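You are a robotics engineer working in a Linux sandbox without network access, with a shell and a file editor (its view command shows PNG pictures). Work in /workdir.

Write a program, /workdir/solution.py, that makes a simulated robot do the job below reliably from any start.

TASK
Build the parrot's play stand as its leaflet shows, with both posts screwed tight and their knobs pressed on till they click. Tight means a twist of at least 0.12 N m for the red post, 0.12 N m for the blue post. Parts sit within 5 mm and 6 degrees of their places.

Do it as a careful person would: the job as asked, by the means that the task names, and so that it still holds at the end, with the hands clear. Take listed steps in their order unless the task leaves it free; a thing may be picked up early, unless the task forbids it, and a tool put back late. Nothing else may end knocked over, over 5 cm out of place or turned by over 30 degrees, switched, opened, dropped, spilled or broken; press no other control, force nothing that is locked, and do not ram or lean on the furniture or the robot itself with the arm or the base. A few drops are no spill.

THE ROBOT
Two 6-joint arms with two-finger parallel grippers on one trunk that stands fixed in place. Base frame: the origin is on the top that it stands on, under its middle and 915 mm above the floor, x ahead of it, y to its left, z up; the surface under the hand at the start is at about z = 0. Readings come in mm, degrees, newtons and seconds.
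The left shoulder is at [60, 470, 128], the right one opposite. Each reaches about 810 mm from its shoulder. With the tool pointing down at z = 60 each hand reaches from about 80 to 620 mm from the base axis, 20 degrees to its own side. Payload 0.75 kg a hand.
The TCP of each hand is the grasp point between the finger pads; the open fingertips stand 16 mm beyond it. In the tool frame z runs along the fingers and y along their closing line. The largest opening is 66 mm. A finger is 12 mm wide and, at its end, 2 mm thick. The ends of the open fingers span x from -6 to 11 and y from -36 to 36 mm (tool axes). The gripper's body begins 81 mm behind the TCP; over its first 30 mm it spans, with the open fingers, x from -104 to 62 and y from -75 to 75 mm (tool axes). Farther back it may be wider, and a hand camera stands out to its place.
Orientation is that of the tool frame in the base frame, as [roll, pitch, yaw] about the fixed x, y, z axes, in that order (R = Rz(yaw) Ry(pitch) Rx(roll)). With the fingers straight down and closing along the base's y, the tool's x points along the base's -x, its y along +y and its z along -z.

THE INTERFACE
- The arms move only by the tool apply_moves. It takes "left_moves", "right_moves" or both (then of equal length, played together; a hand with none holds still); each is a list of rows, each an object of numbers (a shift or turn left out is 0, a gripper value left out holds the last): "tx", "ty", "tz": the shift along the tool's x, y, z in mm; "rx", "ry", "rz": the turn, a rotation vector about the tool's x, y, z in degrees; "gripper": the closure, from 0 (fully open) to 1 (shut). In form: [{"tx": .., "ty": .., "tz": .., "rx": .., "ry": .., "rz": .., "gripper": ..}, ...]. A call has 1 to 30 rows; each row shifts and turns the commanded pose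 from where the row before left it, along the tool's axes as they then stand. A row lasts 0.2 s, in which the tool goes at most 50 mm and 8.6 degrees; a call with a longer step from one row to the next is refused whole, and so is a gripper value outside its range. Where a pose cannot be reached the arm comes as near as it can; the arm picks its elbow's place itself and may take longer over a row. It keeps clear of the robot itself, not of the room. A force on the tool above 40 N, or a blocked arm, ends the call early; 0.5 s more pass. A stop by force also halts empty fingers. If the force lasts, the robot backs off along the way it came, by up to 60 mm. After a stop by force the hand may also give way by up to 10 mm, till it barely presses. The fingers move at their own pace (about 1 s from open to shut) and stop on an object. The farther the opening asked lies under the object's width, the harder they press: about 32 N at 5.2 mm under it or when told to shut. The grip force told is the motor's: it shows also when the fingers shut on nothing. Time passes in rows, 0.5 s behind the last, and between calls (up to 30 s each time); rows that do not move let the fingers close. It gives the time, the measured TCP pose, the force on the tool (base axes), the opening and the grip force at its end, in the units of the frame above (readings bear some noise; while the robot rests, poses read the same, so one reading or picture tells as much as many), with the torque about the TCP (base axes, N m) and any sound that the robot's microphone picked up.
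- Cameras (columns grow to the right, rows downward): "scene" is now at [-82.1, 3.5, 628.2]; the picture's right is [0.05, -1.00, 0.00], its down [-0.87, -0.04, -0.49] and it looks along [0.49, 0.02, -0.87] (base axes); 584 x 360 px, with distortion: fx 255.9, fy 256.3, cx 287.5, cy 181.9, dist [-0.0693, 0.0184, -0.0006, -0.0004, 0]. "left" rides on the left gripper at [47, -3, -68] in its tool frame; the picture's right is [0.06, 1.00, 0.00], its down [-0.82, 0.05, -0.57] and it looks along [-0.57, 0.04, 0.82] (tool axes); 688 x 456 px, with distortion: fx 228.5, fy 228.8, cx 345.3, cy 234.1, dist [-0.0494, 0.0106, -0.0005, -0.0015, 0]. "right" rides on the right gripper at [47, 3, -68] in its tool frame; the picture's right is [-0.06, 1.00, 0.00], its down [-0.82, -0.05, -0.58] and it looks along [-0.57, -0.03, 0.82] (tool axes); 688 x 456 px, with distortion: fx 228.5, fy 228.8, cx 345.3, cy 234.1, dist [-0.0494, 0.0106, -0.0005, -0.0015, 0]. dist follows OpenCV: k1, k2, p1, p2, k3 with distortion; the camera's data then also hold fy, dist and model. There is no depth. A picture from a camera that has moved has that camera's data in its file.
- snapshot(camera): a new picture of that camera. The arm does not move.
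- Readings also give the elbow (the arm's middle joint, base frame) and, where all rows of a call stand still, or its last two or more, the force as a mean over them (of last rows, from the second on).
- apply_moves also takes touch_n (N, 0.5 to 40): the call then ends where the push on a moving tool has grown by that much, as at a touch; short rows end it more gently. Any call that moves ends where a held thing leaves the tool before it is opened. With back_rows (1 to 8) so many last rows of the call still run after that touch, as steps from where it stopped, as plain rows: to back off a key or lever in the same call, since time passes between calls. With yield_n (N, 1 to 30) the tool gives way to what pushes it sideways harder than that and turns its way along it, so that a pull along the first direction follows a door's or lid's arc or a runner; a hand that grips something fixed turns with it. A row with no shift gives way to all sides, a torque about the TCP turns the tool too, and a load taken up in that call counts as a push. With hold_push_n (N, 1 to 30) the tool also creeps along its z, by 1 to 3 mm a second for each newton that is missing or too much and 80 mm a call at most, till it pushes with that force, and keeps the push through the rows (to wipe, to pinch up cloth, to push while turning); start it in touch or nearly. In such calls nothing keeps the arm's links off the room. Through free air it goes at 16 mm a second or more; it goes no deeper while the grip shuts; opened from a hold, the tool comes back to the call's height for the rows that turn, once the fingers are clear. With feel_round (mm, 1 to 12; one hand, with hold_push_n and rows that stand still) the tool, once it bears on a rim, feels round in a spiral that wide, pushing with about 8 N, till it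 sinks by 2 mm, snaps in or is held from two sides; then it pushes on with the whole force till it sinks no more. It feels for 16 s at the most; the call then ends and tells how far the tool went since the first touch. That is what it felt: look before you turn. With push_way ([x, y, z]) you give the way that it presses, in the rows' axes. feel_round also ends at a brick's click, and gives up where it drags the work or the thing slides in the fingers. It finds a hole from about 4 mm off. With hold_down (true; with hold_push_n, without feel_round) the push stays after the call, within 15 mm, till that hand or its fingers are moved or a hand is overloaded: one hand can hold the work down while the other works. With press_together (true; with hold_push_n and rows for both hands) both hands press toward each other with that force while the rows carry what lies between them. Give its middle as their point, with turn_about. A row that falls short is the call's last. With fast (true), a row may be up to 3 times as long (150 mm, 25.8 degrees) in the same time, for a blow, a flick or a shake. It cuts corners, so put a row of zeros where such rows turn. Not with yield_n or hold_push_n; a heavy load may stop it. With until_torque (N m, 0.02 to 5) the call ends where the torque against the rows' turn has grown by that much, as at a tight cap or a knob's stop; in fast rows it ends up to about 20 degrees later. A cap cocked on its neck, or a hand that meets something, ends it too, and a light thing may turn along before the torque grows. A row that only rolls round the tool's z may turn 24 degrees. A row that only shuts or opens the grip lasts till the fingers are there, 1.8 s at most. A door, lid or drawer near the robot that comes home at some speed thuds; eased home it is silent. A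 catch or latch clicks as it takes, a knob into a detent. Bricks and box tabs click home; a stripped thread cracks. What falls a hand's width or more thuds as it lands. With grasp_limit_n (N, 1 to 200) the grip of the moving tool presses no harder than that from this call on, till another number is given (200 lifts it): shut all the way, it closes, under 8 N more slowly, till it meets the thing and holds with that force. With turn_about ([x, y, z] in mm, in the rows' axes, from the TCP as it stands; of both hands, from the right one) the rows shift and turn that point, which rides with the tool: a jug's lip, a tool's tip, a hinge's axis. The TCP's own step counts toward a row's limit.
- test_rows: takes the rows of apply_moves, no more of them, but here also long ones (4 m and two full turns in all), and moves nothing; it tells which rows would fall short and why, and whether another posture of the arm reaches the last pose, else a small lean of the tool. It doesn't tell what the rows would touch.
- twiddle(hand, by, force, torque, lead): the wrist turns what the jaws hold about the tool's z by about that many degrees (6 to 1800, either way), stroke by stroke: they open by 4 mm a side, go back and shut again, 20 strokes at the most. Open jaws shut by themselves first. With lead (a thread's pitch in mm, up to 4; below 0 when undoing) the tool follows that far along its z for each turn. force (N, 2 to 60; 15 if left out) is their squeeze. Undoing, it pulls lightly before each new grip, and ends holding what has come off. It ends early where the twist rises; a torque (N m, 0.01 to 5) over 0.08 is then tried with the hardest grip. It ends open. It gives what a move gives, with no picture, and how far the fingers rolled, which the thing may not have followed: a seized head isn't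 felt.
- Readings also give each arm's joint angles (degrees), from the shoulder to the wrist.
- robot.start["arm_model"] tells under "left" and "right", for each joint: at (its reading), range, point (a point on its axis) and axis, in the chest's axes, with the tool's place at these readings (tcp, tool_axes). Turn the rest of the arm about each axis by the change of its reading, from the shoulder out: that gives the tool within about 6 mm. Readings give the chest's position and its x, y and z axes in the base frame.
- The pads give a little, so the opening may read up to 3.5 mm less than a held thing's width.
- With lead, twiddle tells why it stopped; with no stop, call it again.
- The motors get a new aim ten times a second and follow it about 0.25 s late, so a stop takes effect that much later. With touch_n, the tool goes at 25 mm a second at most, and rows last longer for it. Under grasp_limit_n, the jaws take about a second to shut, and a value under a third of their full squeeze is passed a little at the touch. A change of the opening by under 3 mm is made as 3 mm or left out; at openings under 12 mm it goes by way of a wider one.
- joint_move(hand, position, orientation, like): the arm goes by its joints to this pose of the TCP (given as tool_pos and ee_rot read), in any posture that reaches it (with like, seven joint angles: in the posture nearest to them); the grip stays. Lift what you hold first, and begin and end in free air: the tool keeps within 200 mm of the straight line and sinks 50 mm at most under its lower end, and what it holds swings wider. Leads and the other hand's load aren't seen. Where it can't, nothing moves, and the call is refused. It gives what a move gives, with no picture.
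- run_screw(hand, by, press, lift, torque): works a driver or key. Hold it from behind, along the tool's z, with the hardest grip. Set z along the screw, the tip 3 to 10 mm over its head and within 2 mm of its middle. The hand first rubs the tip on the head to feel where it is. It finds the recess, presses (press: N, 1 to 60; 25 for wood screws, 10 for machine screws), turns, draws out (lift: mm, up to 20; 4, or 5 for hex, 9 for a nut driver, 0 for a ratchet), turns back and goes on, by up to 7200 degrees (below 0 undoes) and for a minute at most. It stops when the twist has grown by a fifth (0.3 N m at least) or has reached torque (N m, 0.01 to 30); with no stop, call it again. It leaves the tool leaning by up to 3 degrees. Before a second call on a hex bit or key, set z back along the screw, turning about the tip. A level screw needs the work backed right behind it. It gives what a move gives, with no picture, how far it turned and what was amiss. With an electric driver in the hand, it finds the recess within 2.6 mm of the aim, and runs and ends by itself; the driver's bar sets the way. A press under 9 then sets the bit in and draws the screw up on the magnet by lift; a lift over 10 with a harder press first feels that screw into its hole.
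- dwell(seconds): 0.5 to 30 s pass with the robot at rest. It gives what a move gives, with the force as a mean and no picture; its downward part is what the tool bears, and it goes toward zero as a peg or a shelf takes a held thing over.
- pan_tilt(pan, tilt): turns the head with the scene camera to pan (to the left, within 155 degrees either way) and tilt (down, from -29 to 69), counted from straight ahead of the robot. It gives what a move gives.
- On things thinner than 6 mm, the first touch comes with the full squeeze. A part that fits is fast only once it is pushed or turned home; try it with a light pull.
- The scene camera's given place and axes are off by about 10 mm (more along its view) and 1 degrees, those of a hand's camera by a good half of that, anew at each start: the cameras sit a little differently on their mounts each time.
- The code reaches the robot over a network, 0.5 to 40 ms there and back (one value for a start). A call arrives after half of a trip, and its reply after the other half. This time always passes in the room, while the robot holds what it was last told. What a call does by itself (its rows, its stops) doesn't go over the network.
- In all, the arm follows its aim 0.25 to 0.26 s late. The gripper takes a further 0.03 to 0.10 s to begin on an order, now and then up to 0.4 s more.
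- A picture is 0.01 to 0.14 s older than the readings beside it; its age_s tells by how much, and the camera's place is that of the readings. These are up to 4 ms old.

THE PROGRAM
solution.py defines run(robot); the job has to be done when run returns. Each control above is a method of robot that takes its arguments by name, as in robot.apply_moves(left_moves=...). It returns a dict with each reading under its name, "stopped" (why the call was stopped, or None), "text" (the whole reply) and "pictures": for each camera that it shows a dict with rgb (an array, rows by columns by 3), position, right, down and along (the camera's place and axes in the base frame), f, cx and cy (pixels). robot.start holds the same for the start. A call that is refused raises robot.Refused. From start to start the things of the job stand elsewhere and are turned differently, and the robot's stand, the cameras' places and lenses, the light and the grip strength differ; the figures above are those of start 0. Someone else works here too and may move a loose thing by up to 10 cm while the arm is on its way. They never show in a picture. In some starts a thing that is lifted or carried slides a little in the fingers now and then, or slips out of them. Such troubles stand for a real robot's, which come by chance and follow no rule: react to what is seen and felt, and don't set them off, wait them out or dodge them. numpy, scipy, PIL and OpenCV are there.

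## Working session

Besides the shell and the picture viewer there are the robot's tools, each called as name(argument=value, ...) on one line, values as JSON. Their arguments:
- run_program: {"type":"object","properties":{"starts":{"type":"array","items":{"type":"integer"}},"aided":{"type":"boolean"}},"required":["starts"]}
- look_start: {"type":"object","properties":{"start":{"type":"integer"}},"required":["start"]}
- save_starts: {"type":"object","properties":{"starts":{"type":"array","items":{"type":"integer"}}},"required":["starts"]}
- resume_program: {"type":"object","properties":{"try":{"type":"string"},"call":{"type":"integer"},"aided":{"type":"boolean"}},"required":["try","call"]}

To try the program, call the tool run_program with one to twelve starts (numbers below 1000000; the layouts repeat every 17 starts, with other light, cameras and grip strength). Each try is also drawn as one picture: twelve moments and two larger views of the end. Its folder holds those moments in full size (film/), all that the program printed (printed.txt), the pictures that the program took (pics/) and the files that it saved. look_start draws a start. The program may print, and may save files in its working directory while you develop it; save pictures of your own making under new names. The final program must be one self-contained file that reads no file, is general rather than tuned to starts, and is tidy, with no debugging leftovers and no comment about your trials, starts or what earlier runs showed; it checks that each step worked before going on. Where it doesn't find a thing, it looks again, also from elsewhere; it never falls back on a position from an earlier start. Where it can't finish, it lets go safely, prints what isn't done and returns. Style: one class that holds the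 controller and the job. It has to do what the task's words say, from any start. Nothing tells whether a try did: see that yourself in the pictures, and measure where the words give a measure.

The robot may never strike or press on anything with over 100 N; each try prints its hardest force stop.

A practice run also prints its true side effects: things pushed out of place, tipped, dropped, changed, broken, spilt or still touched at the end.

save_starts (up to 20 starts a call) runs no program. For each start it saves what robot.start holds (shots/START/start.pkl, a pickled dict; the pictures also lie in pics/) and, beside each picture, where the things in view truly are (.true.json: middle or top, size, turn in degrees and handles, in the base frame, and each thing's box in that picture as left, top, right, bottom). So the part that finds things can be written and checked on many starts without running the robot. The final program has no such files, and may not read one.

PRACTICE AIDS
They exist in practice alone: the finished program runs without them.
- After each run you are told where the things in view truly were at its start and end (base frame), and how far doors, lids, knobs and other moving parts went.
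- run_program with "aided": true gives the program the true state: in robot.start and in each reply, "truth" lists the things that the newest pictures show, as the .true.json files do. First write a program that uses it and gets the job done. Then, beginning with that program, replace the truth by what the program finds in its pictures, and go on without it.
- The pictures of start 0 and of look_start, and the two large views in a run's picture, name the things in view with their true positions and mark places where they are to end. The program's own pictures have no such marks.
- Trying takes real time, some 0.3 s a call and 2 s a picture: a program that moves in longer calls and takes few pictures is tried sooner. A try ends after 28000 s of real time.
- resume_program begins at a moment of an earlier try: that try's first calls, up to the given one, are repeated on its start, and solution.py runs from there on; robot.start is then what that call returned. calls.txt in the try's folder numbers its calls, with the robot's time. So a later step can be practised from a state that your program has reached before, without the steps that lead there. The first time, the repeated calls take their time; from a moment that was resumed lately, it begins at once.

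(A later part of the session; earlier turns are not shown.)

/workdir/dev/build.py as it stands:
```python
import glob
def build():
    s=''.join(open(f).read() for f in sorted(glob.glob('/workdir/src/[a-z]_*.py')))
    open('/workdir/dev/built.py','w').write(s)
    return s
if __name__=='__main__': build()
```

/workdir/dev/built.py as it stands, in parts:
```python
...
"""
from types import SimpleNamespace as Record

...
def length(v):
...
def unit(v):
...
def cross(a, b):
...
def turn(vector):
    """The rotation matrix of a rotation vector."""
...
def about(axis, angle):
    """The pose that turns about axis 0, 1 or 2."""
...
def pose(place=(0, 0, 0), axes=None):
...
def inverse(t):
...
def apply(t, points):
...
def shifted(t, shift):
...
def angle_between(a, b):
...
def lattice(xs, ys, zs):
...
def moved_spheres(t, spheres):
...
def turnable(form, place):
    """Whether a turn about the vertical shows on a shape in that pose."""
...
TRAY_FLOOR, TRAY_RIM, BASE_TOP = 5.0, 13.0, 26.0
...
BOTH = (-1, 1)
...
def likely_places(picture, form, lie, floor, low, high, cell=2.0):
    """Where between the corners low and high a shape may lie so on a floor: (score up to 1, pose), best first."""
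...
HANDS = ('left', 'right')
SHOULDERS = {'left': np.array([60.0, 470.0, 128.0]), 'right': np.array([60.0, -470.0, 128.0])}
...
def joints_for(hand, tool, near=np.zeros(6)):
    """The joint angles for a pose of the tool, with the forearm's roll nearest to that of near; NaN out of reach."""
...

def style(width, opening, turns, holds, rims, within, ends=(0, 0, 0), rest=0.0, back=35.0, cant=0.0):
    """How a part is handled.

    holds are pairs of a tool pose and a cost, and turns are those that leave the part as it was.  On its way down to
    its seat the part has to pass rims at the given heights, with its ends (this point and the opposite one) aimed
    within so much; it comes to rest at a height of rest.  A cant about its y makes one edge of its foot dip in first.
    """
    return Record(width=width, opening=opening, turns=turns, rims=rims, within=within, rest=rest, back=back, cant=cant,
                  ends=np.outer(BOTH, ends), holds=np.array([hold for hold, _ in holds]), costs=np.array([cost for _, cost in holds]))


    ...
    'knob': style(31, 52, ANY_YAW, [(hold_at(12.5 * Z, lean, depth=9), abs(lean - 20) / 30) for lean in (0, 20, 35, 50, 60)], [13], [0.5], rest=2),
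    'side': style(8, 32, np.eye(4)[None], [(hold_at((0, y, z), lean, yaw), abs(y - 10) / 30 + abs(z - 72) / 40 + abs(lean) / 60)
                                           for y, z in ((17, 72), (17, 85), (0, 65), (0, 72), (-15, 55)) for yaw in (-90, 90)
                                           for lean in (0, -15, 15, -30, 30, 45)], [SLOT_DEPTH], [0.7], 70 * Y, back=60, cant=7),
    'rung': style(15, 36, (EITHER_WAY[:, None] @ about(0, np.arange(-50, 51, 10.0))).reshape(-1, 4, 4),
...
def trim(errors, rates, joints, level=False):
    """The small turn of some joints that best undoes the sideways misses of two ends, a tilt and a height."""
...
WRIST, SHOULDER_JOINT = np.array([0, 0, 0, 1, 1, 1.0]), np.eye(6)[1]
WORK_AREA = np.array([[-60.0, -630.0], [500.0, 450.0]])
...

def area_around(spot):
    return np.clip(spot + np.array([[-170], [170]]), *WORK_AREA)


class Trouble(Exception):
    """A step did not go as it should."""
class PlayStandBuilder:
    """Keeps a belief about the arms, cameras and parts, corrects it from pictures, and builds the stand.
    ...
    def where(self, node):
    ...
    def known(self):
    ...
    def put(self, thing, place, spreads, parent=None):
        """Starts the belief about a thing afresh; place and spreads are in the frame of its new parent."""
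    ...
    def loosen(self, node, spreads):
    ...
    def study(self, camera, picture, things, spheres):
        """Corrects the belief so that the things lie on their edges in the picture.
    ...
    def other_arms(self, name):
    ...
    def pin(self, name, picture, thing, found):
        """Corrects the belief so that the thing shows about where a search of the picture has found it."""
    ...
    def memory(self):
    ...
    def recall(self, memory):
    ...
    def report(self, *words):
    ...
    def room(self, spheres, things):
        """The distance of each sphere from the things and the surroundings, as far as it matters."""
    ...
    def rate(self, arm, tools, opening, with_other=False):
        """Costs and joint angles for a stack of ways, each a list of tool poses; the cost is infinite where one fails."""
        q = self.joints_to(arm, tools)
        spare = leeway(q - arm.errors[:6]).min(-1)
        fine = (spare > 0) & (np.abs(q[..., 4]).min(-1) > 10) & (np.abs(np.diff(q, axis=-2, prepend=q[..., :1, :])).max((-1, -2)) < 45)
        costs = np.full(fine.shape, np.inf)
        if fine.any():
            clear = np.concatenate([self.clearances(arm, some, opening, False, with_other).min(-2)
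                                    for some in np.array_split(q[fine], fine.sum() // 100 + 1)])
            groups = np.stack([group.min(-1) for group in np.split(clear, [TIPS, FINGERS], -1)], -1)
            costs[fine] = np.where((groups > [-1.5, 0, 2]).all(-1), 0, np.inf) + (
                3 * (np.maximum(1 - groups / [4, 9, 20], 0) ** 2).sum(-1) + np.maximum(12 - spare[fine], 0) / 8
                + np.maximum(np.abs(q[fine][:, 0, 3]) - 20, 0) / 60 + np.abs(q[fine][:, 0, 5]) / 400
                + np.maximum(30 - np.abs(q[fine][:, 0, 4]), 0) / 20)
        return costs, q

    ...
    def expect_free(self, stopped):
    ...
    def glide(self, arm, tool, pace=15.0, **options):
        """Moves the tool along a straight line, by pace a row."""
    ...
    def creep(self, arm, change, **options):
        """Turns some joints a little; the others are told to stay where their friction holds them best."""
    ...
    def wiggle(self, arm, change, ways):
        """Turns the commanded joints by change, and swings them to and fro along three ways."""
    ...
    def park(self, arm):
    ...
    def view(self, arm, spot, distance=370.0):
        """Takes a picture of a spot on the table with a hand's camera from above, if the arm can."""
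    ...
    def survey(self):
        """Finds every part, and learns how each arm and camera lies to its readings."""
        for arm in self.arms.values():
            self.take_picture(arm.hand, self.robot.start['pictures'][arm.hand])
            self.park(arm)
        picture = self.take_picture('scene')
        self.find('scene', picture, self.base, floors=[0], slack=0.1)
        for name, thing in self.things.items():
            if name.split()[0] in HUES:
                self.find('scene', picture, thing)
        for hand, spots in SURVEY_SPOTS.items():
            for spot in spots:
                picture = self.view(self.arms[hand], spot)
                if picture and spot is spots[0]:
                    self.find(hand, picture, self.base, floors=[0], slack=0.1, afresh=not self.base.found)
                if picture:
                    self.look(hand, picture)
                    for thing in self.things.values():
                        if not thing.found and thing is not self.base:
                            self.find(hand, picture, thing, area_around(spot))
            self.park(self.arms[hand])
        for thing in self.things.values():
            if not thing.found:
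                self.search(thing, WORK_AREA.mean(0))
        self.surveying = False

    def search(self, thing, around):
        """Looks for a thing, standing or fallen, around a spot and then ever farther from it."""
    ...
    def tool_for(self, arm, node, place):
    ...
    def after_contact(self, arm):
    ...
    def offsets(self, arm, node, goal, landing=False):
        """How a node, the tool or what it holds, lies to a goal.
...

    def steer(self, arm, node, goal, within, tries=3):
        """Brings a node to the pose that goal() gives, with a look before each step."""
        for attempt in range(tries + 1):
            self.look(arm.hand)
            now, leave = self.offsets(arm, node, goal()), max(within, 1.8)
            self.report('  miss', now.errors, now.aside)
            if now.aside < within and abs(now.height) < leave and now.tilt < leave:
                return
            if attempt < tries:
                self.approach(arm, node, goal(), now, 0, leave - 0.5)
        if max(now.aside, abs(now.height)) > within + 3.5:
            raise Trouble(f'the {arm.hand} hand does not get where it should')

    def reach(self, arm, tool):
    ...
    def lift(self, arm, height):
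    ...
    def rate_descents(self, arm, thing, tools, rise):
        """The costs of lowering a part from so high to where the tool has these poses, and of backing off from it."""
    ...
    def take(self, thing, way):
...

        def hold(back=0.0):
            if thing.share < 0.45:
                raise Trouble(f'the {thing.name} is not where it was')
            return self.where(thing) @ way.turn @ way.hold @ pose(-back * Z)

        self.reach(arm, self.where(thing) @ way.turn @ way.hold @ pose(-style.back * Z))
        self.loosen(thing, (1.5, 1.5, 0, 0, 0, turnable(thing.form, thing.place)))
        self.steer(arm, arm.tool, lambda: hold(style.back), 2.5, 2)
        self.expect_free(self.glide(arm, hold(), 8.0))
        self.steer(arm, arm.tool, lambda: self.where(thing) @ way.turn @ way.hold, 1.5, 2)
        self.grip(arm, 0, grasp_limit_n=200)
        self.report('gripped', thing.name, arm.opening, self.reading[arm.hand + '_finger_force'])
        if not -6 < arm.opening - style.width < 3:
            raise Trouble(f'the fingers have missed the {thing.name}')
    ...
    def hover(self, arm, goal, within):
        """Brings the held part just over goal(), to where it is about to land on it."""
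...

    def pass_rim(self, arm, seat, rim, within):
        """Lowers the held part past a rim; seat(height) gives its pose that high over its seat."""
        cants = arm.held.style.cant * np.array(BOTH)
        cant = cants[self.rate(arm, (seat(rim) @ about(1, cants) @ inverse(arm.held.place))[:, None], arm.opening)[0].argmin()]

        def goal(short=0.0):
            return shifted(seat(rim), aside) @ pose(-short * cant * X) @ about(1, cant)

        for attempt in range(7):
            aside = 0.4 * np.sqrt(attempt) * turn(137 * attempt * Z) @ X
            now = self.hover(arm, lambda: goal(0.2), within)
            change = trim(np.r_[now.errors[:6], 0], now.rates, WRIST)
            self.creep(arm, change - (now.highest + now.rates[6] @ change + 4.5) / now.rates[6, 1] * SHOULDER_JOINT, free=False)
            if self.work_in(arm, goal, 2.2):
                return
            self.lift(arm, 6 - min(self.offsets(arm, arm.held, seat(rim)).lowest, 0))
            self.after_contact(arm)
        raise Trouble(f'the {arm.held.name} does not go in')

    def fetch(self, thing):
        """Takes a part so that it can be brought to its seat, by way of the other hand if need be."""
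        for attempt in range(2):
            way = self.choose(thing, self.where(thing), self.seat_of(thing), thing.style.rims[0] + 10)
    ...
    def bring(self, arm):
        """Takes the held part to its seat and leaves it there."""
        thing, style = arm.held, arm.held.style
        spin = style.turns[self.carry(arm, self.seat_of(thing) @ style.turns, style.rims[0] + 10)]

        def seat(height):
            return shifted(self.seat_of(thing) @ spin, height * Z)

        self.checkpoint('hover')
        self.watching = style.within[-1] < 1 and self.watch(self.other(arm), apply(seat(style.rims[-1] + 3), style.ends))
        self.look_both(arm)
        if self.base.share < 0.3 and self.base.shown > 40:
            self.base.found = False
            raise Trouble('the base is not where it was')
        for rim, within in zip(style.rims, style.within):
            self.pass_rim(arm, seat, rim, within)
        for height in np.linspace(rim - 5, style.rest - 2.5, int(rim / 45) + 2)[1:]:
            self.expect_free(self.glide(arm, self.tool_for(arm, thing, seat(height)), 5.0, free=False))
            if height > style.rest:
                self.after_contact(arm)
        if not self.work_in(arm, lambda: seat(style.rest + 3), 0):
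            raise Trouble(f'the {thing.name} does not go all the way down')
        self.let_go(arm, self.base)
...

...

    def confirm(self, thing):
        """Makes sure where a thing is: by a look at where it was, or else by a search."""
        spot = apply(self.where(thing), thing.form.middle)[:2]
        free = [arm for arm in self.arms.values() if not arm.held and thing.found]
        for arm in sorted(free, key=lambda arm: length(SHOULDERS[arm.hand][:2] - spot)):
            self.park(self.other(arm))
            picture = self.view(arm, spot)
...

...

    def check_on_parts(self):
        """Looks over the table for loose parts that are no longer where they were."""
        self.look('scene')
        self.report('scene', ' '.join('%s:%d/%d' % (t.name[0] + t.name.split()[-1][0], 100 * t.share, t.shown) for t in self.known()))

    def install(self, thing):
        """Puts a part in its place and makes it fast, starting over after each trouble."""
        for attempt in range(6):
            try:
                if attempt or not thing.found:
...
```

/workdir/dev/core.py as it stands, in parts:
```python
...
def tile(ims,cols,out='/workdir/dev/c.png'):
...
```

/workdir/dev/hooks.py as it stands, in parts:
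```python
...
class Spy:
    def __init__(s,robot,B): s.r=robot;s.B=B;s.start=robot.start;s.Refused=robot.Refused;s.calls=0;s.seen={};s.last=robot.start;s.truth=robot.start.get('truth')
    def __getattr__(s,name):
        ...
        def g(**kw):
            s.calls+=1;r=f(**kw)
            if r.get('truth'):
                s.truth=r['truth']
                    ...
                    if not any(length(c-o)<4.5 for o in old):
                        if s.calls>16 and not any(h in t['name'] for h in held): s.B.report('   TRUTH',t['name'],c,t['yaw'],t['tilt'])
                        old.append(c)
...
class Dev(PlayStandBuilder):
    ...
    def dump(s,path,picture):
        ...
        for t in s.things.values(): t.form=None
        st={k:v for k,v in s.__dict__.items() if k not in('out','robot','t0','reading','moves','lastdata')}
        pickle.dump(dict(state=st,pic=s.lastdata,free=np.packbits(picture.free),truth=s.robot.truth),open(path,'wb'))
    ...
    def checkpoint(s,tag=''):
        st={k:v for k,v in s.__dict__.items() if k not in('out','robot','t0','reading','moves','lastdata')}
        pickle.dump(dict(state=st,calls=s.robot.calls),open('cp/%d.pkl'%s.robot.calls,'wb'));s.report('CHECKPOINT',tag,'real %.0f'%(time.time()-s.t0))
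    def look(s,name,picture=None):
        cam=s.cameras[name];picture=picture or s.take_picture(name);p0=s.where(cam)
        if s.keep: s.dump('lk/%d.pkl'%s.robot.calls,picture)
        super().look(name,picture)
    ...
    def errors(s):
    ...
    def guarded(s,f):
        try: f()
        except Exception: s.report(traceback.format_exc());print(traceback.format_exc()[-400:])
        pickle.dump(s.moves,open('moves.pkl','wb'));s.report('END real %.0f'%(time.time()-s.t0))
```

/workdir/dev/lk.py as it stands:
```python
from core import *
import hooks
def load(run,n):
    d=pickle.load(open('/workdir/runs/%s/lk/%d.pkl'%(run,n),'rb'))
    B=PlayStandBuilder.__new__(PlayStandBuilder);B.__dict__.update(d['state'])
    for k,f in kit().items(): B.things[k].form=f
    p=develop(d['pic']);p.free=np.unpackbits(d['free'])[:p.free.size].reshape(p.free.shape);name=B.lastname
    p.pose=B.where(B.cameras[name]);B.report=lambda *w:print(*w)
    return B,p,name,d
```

```bash
cd /workdir && cat > dev/ed.py <<'E'
def sub(f,a,b):
    import glob
    f=glob.glob('/workdir/src/'+f+'*')[0];s=open(f).read(); assert s.count(a)==1,(f,s.count(a),a); open(f,'w').write(s.replace(a,b))
def method(f,name,text):
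    """Replaces a method or function by text (empty: removes it)."""
    import glob,re
    f=glob.glob('/workdir/src/'+f+'*')[0];s=open(f).read()
    m=re.search(r'^( *)def %s\('%name,s,re.M) if not re.search(r'^(    |)def %s\('%name,s,re.M) else re.search(r'^(    |)def %s\('%name,s,re.M)
    ind=len(m.group(1));e=re.search(r'\n+(?= {0,%d}[^ \n])|\n*\Z'%ind,s[m.end():])
    open(f,'w').write(s[:m.start()]+text.strip('\n')+s[m.end()+e.start():] if text else s[:m.start()]+s[m.end()+e.end():])
E
python3 - <<'E'
import sys;sys.path.insert(0,'/workdir/dev')
from ed import *
method('i','work_in','''
    def work_in(self, arm, goal, depth, rubs=RUBS):
        """Rubs the held part about on what it bears on till it has sunk so far under goal(); tells whether it did.

        Each rub aims so far short along the part's x, and swings it so far along its x, along its y and about its z.
        """
        for rub in (*rubs, None):
            self.after_contact(arm)
            aim = goal(rub[0] if rub else 0)
            now = self.offsets(arm, arm.held, aim)
            self.report('rim', now.errors, now.highest)
            if now.highest < -depth or not rub or now.aside > 6 or now.highest - now.lowest > 8 or now.tilt > 5:
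                return now.highest < -depth
            across = unit(np.cross(Z, np.diff(apply(aim, arm.held.ends), axis=0)[0]))[:2]
            swings = np.array([np.tile(aim[:2, 0], 2), np.tile(aim[:2, 1], 2), np.r_[across, -across]]) * np.c_[list(rub[1:])]
            steps = [trim(np.r_[errors, 0, 0, 0], now.rates, WRIST, level=True) for errors in (now.errors[:4], *swings)]
            self.wiggle(arm, steps[0] - (1.3 + max(now.lowest, 0)) / now.rates[6, 1] * SHOULDER_JOINT, np.array(steps[1:]))
''')
method('i','pass_rim','''
    def pass_rim(self, arm, seat, rim, within):
        """Lowers the held part past a rim; seat(height) gives its pose that high over its seat."""
        def goal(short):
            return shifted(seat(rim), aside) @ pose(-short * np.sign(cant) * X) @ about(1, cant)

        thing, style = arm.held, arm.held.style
        cants = style.cant * np.array(BOTH)
        cant = cants[self.rate(arm, (seat(rim) @ about(1, cants) @ inverse(thing.place))[:, None], arm.opening)[0].argmin()]
        for attempt in range(7):
            aside = 0.4 * np.sqrt(attempt) * turn(137 * attempt * Z) @ X
            now = self.hover(arm, lambda: goal(style.rubs[0][0]), within)
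            change = trim(np.r_[now.errors[:6], 0], now.rates, WRIST)
            self.creep(arm, change - (now.highest + now.rates[6] @ change + 4.5) / now.rates[6, 1] * SHOULDER_JOINT, free=False)
            if self.work_in(arm, goal, 2.2, style.rubs):
                return
            self.lift(arm, 6 - min(self.offsets(arm, thing, seat(rim)).lowest, 0))
            self.after_contact(arm)
            if self.rate_descents(arm, thing, self.tool_for(arm, thing, seat(0))[None], rim)[0] == np.inf:
                raise Trouble(f'the {thing.name} has turned too far in the fingers')
        raise Trouble(f'the {thing.name} does not go in')
''')
sub('i',"self.work_in(arm, lambda: seat(style.rest + 3), 0)","self.work_in(arm, lambda short: seat(style.rest + 3), 0)")
sub('e',"def style(width, opening, turns, holds, rims, within, ends=(0, 0, 0), rest=0.0, back=35.0, cant=0.0):",
"RUBS = [(0, 1.2, 1.2, 1.2)] * 3\n\n\ndef style(width, opening, turns, holds, rims, within, ends=(0, 0, 0), rest=0.0, back=35.0, cant=0.0, rubs=RUBS):")
sub('e',"back=back, cant=cant,","back=back, cant=cant, rubs=rubs,")
sub('e',"back=60, cant=7)","back=60, cant=10,\n                  rubs=[(2.6, 0, 1.8, 0), (-0.3, 1.1, 0, 0.8), (-0.3, 1.2, 1.2, 1.2)])")
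sub('e',"abs(z - 72) / 40 + abs(lean) / 60)","abs(z - 72) / 40 + abs(lean) / 120)")
sub('g',"groups / [4, 9, 20]","groups / [4, 9, 28]")
E
python3 dev/build.py && python3 dev/offline3.py 1 4 2>&1 | cut -c1-170 | tail -34
```

```text
start 1 [267. -90.] -90
[0, 40]
hand over 0.03611867982532552 [197. -90.  26.] left
 red post 2.1l(0.2s) blue post 2.0l(0.2s) yellow ring 5.5r(0.0s) green ring 6.2r(0.0s) perch 2.4r(0.1s) red knob 0.0l(0.0s) blue knob inf(0.0s) side 1 1.2r(0.0s) side 2 1
start 4 [ 238. -112.] -3
[0, 40]
hand over 0.9857034141072808 [68. 92.  0.] left
 red post 2.2l(0.2s) blue post 2.0l(0.3s) yellow ring 5.5r(0.0s) green ring 5.3l(0.0s) perch 1.1r(0.1s) red knob 0.0l(0.0s) blue knob 0.9l(0.0s) side 1 1.1r(0.0s) side 2 
```

```bash
cd /workdir && python3 - <<'E'
import sys;sys.path.insert(0,'/workdir/dev')
from ed import *
sub('i'," or now.highest - now.lowest > 8","")
E
cat > solution.py <<'E'
import sys; sys.path.insert(0,'/workdir/dev')
from hooks import *
def run(robot):
    B=Dev(robot,'/workdir/runs/039_start4/cp/396.pkl');B.limit=700
    def go():
        for n in ('side 1','side 2'): B.install(B.things[n])
    B.guarded(go)
E
python3 - <<'E'
s=open('/workdir/dev/hooks.py').read()
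s=s.replace("            s.calls+=1;r=f(**kw)\n","            if s.calls>=getattr(s.B,'limit',1e9): raise RuntimeError('call limit')\n            s.calls+=1;r=f(**kw)\n")
s=s.replace("print(traceback.format_exc()[-400:])","print(traceback.format_exc()[-120:])")
s=s.replace("'moves','lastdata')}","'moves','lastdata','limit')}")
s=s.replace("if s.calls>16 and not any","if s.calls>16 and old and not any")
open('/workdir/dev/hooks.py','w').write(s)
E
```

```text
(no output)
```

resume_program(try="039_start4", call=396, aided=true)

```text
start 4: the program ran to its end; ended at 606 s after 110 calls; force stops 0; side effects: none; picture: runs/041_start4/film.png
truly, at the start (base frame, mm): play stand base middle [238.0, -112.0, 18.0], turned -3.0 degrees; ladder side middle [349.0, -360.0, 72.0], turned 6.0 degrees; ladder side middle [408.0, -354.0, 72.0], turned 6.0 degrees; ladder rung middle [244.0, -316.0, 12.0], turned -84.0 degrees; ladder rung middle [250.0, -375.0, 12.0], turned -84.0 degrees; ladder rung middle [256.0, -435.0, 12.0], turned -84.0 degrees; ladder rung middle [261.0, -495.0, 12.0], turned -84.0 degrees; treat cup middle [183.0, 290.0, 22.0], turned -89.0 degrees; treat cup middle [185.0, 200.0, 22.0], turned -89.0 degrees; yellow chew ring middle [400.0, -475.0, 13.0], turned -84.0 degrees; green chew ring middle [269.0, 167.0, 13.0], turned -89.0 degrees; perch middle [275.0, 105.0, 14.0], turned 1.0 degrees; red post middle [356.0, 294.0, 111.0], turned -89.0 degrees; red knob middle [268.0, 302.0, 18.0], turned -89.0 degrees; blue post middle [358.0, 219.0, 111.0], turned -89.0 degrees; blue knob middle [269.0, 240.0, 18.0], turned -89.0 degrees
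truly, at the end (base frame, mm): play stand base middle [239.0, -108.0, 18.0], turned -8.0 degrees; ladder side middle [190.0, -131.0, 77.0], turned -8.0 degrees; ladder side middle [279.0, -144.0, 77.0], turned -8.0 degrees; ladder rung middle [244.0, -316.0, 12.0], turned -84.0 degrees; ladder rung middle [250.0, -375.0, 12.0], turned -84.0 degrees; ladder rung middle [256.0, -435.0, 12.0], turned -84.0 degrees; ladder rung middle [261.0, -495.0, 12.0], turned -84.0 degrees; treat cup middle [183.0, 290.0, 22.0], turned -89.0 degrees; treat cup middle [185.0, 200.0, 22.0], turned -89.0 degrees; yellow chew ring middle [142.0, -22.0, 34.0], turned -35.0 degrees; green chew ring middle [356.0, -54.0, 34.0], turned 115.0 degrees; perch middle [250.0, -36.0, 195.0], turned -8.0 degrees; red post middle [142.0, -22.0, 115.0], turned -113.0 degrees; red knob middle [142.0, -22.0, 218.0], turned -112.0 degrees; blue post middle [356.0, -52.0, 115.0], turned -98.0 degrees; blue knob middle [356.0, -52.0, 218.0], turned 23.0 degrees
```

```bash
cd /workdir; grep -vE ' look | miss | scene ' runs/041_start4/out.txt | cut -c1-110 | head -60
```

```text
 397   488    TRUTH ladder side [ 408. -354.   72.] 6.0 0
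 397   488    TRUTH ladder rung [ 250. -375.   12.] -84.0 90
 397   488    TRUTH ladder rung [ 256. -435.   12.] -84.0 90
 397   488    TRUTH ladder rung [ 261. -495.   12.] -84.0 90
 397   488    TRUTH treat cup [185. 200.  22.] -89.0 0
 397   488 way side 1 1.01 right [ 0.   19.17 73.25]
 406   499 gripped side 1 6.9 30.9
 408   500 in hand [ 0.15 -0.63  2.05  0.21 -0.11 -0.18]
 410   505 CHECKPOINT hover real 24
 414   511   aim [-3.07 -5.26 -3.28 -5.23  1.51 10.09 15.38] 6.17
 417   514   aim [-1.33 -2.51 -1.75 -2.45  0.07  0.04  2.16] 3.01
 420   516   aim [-0.75 -1.9  -1.15 -1.84  0.26  0.2   2.63] 2.17
 423   517   aim [-1.    0.21 -0.48  0.13  0.84  0.24  3.67] 1.03
 426   518 rim [ 0.17  2.99 -1.07  3.16  0.96  0.43 -0.69] 0.39
 429   523 rim [ 3.69  2.92  3.12  3.    0.78  0.   -0.34] 0.6
 432   527 rim [ 3.55  2.71  3.2   2.75  0.84 -0.01 -0.32] 0.7
 435   531 rim [ 2.58  2.37  2.34  2.39  0.86 -0.17 -0.44] 0.63
 438   532   aim [ 0.56  2.07 -0.7   2.28  0.64 -0.    6.49] 2.38
 441   534   aim [ 1.19  0.67  2.59  0.48  0.48 -1.2   7.22] 2.63
 444   536   aim [ 0.64 -0.54 -0.37 -0.38  0.2  -0.32  5.81] 0.84
 447   537 rim [ 1.79  0.   -2.93  0.64 -0.32  1.65  0.17] 0.83
 450   542 rim [ 1.52  0.04  1.22  0.08  0.14  2.9  -0.18] 0.19
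 453   546 rim [ 1.2  -0.24  1.4  -0.28  0.05  2.96 -3.92] -3.43
 456   548 rim [ 0.95  0.25  1.19  0.21  0.11 -0.22 -3.21] -3.04
 460   551 left at [ 0.26 -0.57 -0.89 -0.29  0.25  0.  ] 0.89 151.65
 460   551 CHECKPOINT DONE side 1 real 135
 461   551 way side 2 1.33 right [ 0.   14.59 84.35]
 474   571 gripped side 2 6.9 31.1
 476   573 in hand [ 0.07 -1.15 -0.43  0.8   0.17  0.38]
 478   576 CHECKPOINT hover real 165
 481   581   aim [  2.33  -4.22   0.9   -4.03  -1.94 -10.12  15.73] 4.82
 484   584   aim [ 1.76 -1.79  1.49 -1.74  0.09 -0.37  4.04] 2.51
 487   585   aim [-0.74 -0.73 -0.75 -0.72  0.31  0.14  4.75] 1.04
 490   587 rim [ 0.69  0.11  0.67  0.11  0.17  0.7  -0.38] -0.31
 493   591 rim [-0.95 -0.41 -1.35 -0.35 -0.09  1.32 -1.36] -1.0
 496   595 rim [-0.31 -0.54 -1.28 -0.4   0.01  1.82 -1.59] -1.27
 499   599 rim [-0.55 -0.17 -0.46 -0.18  0.03  1.81 -3.36] -3.06
 502   602 rim [-0.03  0.29 -0.22  0.32 -0.36 -0.4  -2.72] -2.36
 506   605 left at [-0.13  0.57  0.11  0.03  0.19  0.01] 0.81 37.04
 506   605 CHECKPOINT DONE side 2 real 234
 506   605 END real 234
```

```bash
cd /workdir && cat > dev/jq.py <<'E'
from lk import *
run=sys.argv[1];hand=sys.argv[2];q0=None
for n in sys.argv[3:]:
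    B,p,name,d=load(run,int(n));a=B.arms[hand];c=joints_for(hand,a.aim,a.q)
    if q0 is None: q0=a.q.copy();print(q0,'lean %.0f'%angle_between(B.where(a.tool)[:3,2],-Z))
    tr=[(x['centre'],x['foot_top_z']) for x in d['truth'] or [] if a.held and a.held.kind in x['name'] and length(np.array(x['centre'])-apply(B.where(a.held),a.held.form.middle))<20]
    print(n,'q',a.q-q0,'cmd-q',c-a.q,'held',B.where(a.held)[:3,3].round(1) if a.held else '',tr,[x['centre'] for x in d['truth'] or [] if 'base' in x['name']])
E
cd dev; python3 jq.py 041_start4 right 423 426 429 432 435 438 444 447 450 453
```

```text
[ 74.7  -6.6 128.8 -12.1  25.9  -7.2] lean 32
423 q [0. 0. 0. 0. 0. 0.] cmd-q [ 0.18 -0.73 -0.58 -0.7  -0.57  0.72] held [ 193.5 -131.    29.6] [([180.0, -130.0, 96.0], [29.0, 164.0])] [[239.0, -108.0, 18.0]]
426 q [ 0.   0.9 -0.1 -0.2 -0.3 -0.6] cmd-q [ 0.1   0.27 -0.42 -0.5  -0.07  0.38] held [ 194.2 -129.9   25.7] [([181.0, -129.0, 92.0], [25.0, 159.0])] [[239.0, -108.0, 18.0]]
429 q [ 0.1  1.2 -0.5 -0.4  0.1 -0.4] cmd-q [ 0.    0.18 -0.02 -0.9   0.19  1.02] held [ 194.3 -129.6   25.9] [([181.0, -128.0, 92.0], [25.0, 159.0])] [[239.0, -108.0, 18.0]]
432 q [-0.1  1.3 -0.8  0.5  0.6 -1.2] cmd-q [ 0.2   0.28  0.28 -0.54  0.48  1.16] held [ 194.5 -129.7   25.9] [([181.0, -129.0, 92.0], [25.0, 159.0])] [[239.0, -108.0, 18.0]]
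435 q [-0.4  1.4 -1.2  2.   1.4 -2.8] cmd-q [ 0.5   0.38  0.68 -0.79  0.42  2.02] held [ 194.1 -129.7   25.7] [([180.0, -129.0, 92.0], [25.0, 159.0])] [[239.0, -108.0, 18.0]]
438 q [-0.5  0.9 -2.1  2.7  2.6 -4. ] cmd-q [ 0.18 -1.57 -0.9  -0.49  0.12  0.54] held [ 194.1 -129.4   32.8] [([181.0, -127.0, 99.0], [31.0, 166.0])] [[239.0, -108.0, 18.0]]
444 q [-0.8  0.9 -2.2  4.6  3.2 -6.5] cmd-q [ 0.27 -0.78 -0.38 -1.   -0.05  1.18] held [ 194.2 -130.7   31.7] [([181.0, -129.0, 98.0], [31.0, 165.0])] [[239.0, -108.0, 18.0]]
447 q [-0.9  1.8 -2.2  4.2  3.1 -6.1] cmd-q [ 0.25  0.47 -0.41 -0.38 -0.34  1.08] held [ 194.1 -134.6   27.7] [([182.0, -129.0, 93.0], [25.0, 160.0])] [[239.0, -108.0, 18.0]]
450 q [-0.9  1.9 -2.3  3.6  3.2 -3.4] cmd-q [ 0.25  0.57 -0.31 -0.83 -0.46  1.18] held [ 192.  -132.6   26.3] [([182.0, -130.0, 93.0], [25.0, 160.0])] [[239.0, -108.0, 18.0]]
453 q [-1.   2.6 -2.3  3.8  3.1 -3.5] cmd-q [ 0.35  0.08 -0.31 -0.54 -0.28  1.13] held [ 192.2 -132.3   22.2] [([182.0, -130.0, 89.0], [21.0, 156.0])] [[239.0, -108.0, 18.0]]
```

```bash
cd /workdir && python3 - <<'E'
import sys;sys.path.insert(0,'/workdir/dev')
from ed import *
sub('i','''        for attempt in range(7):
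            aside = 0.4 * np.sqrt(attempt) * turn(137 * attempt * Z) @ X
''','''        drift = np.zeros(3)
        for attempt in range(7):
            aside = 0.35 * np.sqrt(attempt) * turn(137 * attempt * Z) @ X - drift
''')
sub('i',"change + 4.5) / now.rates","change + 3.5) / now.rates")
sub('i',"(1.3 + max(now.lowest, 0))","(0.9 + max(now.lowest, 0))")
sub('i','''            self.lift(arm, 6 - min(self.offsets(arm, thing, seat(rim)).lowest, 0))
''','''            now = self.offsets(arm, thing, seat(rim))
            drift[:2] = np.clip(0.5 * drift[:2] + 0.25 * (now.errors[:2] + now.errors[2:4]), -1.2, 1.2)
            self.lift(arm, 6 - min(now.lowest, 0))
''')
method('f','find','''
    def find(self, name, picture, thing, area=WORK_AREA, anyhow=False, afresh=True):
        """Searches a picture for a thing within the area, and tells whether it was there.

        With anyhow it may also have fallen, or lie on the base.  Unless afresh, the thing is taken to be where it was
        and the camera to be off.
        """
        camera, before, best = self.cameras[name], self.memory(), Record(merit=0.0)
        others = [other for other in self.known() if other is not thing and other.parent is not thing]
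        spheres = np.vstack([self.other_arms(name), *[moved_spheres(self.where(other), other.form.beads)
                                                       for other in others if other is not self.base]])
        floors, slack = ([0], 0.1) if thing is self.base else ([TRAY_FLOOR / 2, BASE_TOP], 4) if anyhow else ([TRAY_FLOOR], 0.5)

        def possible(place, floor):
            beads = moved_spheres(place, thing.form.beads)
            return self.room(beads, others).min() > -4 and (floor < BASE_TOP or self.room(beads - [0, 0, 9, 0], others).min() < 0)

        places = [(score, place) for floor in floors for lie in thing.form.lies[:None if anyhow else 1]
                  for score, place in likely_places(picture, thing.form, lie, floor, *area)[:40]
                  if score > 0.5 and (not afresh or possible(place, floor))]
        for score, place in sorted(places, key=lambda found: -found[0])[:8]:
            if afresh:
                self.put(thing, place, (100, 100, slack, slack, slack, 30 * turnable(thing.form, place)))
            self.pin(name, picture, thing, place)
            self.study(camera, picture, [thing], spheres)
            self.report('  cand', thing.name, name, round(float(score), 2), place[:3, 3], round(thing.share, 2), round(thing.shown))
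            if thing.share > 0.55 and thing.shown > 10 and score * thing.share > max(best.merit, 0.4):
                best = Record(merit=score * thing.share, belief=self.memory(), match=(thing.share, thing.shown))
            self.recall(before)
            picture.pose = self.where(camera)
            if best.merit > 0.7:
                break
        if best.merit:
            self.recall(best.belief)
            picture.pose = self.where(camera)
            thing.found, (thing.share, thing.shown) = True, best.match
        return best.merit > 0

    def has_moved(self, name, picture, thing):
        """Tells whether a loose thing matches a picture better nearby than where it was; if so it is believed there."""
        before, match, middle = self.memory(), (thing.share, thing.shown), apply(self.where(thing), thing.form.middle)
        if (self.find(name, picture, thing, area_around(middle[:2], 125), anyhow=True) and thing.share > match[0] + 0.2
                and length((apply(self.where(thing), thing.form.middle) - middle)[:2]) > 5):
            self.report('MOVED', thing.name, match, thing.share, middle, self.where(thing)[:3, 3])
            return True
        self.recall(before)
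        picture.pose = self.where(self.cameras[name])
        thing.share, thing.shown = match
        return False
''')
method('f','area_around','''
def area_around(spot, reach=170.0):
    return np.clip(spot + np.array([[-reach], [reach]]), *WORK_AREA)
''')
sub('h',"self.find('scene', picture, self.base, floors=[0], slack=0.1)","self.find('scene', picture, self.base)")
sub('h',"self.find(hand, picture, self.base, floors=[0], slack=0.1, afresh","self.find(hand, picture, self.base, afresh")
method('h','search','''
    def look_at(self, spot, distance=370.0):
        """Looks down on a spot with each free hand that can, the nearer one first; yields the hand and its picture."""
        for hand in sorted(HANDS, key=lambda hand: length(SHOULDERS[hand][:2] - spot)):
            if not self.arms[hand].held:
                self.park(self.other(self.arms[hand]))
                picture = self.view(self.arms[hand], spot, distance)
                if picture:
                    yield hand, self.look(hand, picture)

    def is_there(self, thing):
        """Tells whether a close look shows a thing where it is believed to be."""
        self.loosen(thing, (1.5, 1.5, 0, 0, 0, turnable(thing.form, thing.place)))
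        for hand, picture in self.look_at(apply(self.where(thing), thing.form.middle)[:2], 230 + thing.form.radius):
            if thing.share > 0.55 and thing.shown > 10:
                return True
        return False

    def search(self, thing, around):
        """Looks for a thing, standing or fallen: around a spot, from the head, and then ever farther from the spot."""
        def views():
            for hand, picture in self.look_at(around):
                yield hand, picture, area_around(around)
            for arm in self.arms.values():
                self.park(arm)
            yield 'scene', self.look('scene'), WORK_AREA
            grid = lattice((100, 350), np.arange(-480, 400, 200), [0])[:, :2]
            for spot in grid[np.argsort(length(grid - around))]:
                for hand, picture in islice(self.look_at(spot), 1):
                    yield hand, picture, area_around(spot)

        thing.found = False
        for name, picture, area in views():
            thing.found = self.find(name, picture, thing, area, anyhow=True) and self.is_there(thing)
            if thing.found:
                return
        raise Trouble(f'the {thing.name} is nowhere to be seen')
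''')
sub('a',"from types import","from itertools import islice\nfrom types import")
method('j','confirm','''
    def confirm(self, thing):
        """Makes sure where a thing is: by a look at where it was, or else by a search."""
        if not (thing.found and self.is_there(thing)):
            self.search(thing, apply(self.where(thing), thing.form.middle)[:2])
''')
method('j','check_on_parts','''
    def check_on_parts(self):
        """Looks over the table from the head for things that are no longer where they were."""
        picture = self.look('scene')
        self.report('scene', ' '.join('%s:%d/%d' % (t.name[0] + t.name.split()[-1][0], 100 * t.share, t.shown) for t in self.known()))
        for thing in self.known():
            if thing.parent is None and thing.share < 0.3 and thing.shown > 12 and self.has_moved('scene', picture, thing):
                self.confirm(thing)
''')
sub('i','''        def hold(back=0.0):
            if thing.share < 0.45:
                raise Trouble(f'the {thing.name} is not where it was')
            return self.where(thing) @ way.turn @ way.hold @ pose(-back * Z)

        self.reach(arm, self.where(thing) @ way.turn @ way.hold @ pose(-style.back * Z))
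        self.loosen(thing, (1.5, 1.5, 0, 0, 0, turnable(thing.form, thing.place)))
        self.steer(arm, arm.tool, lambda: hold(style.back), 2.5, 2)
        self.expect_free(self.glide(arm, hold(), 8.0))
        self.steer(arm, arm.tool, lambda: self.where(thing) @ way.turn @ way.hold, 1.5, 2)
''','''        def hold(back=0.0):
            return self.where(thing) @ way.turn @ way.hold @ pose(-back * Z)

        self.reach(arm, hold(style.back))
        self.loosen(thing, (1.5, 1.5, 0, 0, 0, turnable(thing.form, thing.place)))
        picture = self.look(arm.hand)
        self.report('at hand', thing.share, thing.shown)
        if thing.share < 0.65 and self.has_moved(arm.hand, picture, thing) or thing.share < 0.4:
            raise Trouble(f'the {thing.name} is not where it was')
        self.steer(arm, arm.tool, lambda: hold(style.back), 2.5, 2, looked=True)
        self.expect_free(self.glide(arm, hold(), 8.0))
        self.steer(arm, arm.tool, hold, 1.5, 2)
''')
sub('i','''    def steer(self, arm, node, goal, within, tries=3):
        """Brings a node to the pose that goal() gives, with a look before each step."""
        for attempt in range(tries + 1):
            self.look(arm.hand)
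''','''    def steer(self, arm, node, goal, within, tries=3, looked=False):
        """Brings a node to the pose that goal() gives, with a look before each step."""
        for attempt in range(tries + 1):
            if attempt or not looked:
                self.look(arm.hand)
''')
E
cat > dev/final.py <<'E'
"""Writes the self-contained program (no reports, no checkpoints) to the given path."""
import re,sys
sys.path.insert(0,'/workdir/dev')
from build import build
s=build()
s=re.sub(r"\n    def report\(self.*\n.*\n","",s)
out=[]
for l in s.split('\n'):
    if re.match(r"\s*self\.(report|checkpoint)\(",l):
        if out[-1].rstrip().endswith(':'): out.append(re.match(r"\s*",l).group()+'pass')
        continue
    out.append(l)
s='\n'.join(out).rstrip()+'\n\n\ndef run(robot):\n    PlayStandBuilder(robot).run()\n'
open(sys.argv[1],'w').write(s);compile(s,'s','exec')
E
cat > dev/dev_solution.py <<'E'
import sys; sys.path.insert(0,'/workdir/dev')
from hooks import *
def run(robot):
    B=Dev(robot);B.limit=1100;B.most_troubles=4
    B.guarded(B.run)
E
python3 - <<'E'
s=open('/workdir/dev/hooks.py').read()
s=s.replace("s.report('CHECKPOINT',tag,'real %.0f'%(time.time()-s.t0))","s.report('CHECKPOINT',tag,'real %.0f'%(time.time()-s.t0))\n        if tag=='trouble':\n            s.most_troubles=getattr(s,'most_troubles',99)-1\n            if s.most_troubles<=0: raise RuntimeError('trouble limit')")
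s=s.replace("'lastdata','limit')}","'lastdata','limit','most_troubles')}")
s=s.replace("if s.calls>16 and old and not any","if old and len(old)>=sum(u['name']==t['name'] for u in s.robot0) and not any").replace("s.truth=robot.start.get('truth')","s.truth=robot.start.get('truth');s.robot0=s.truth or []")
open('/workdir/dev/hooks.py','w').write(s)
E
cp dev/dev_solution.py solution.py; python3 dev/final.py /tmp/final.py; python3 -m pyflakes /tmp/final.py 2>&1 | head; wc -l /tmp/final.py
```

```text
python3.13: No module named pyflakes
1862 /tmp/final.py
```

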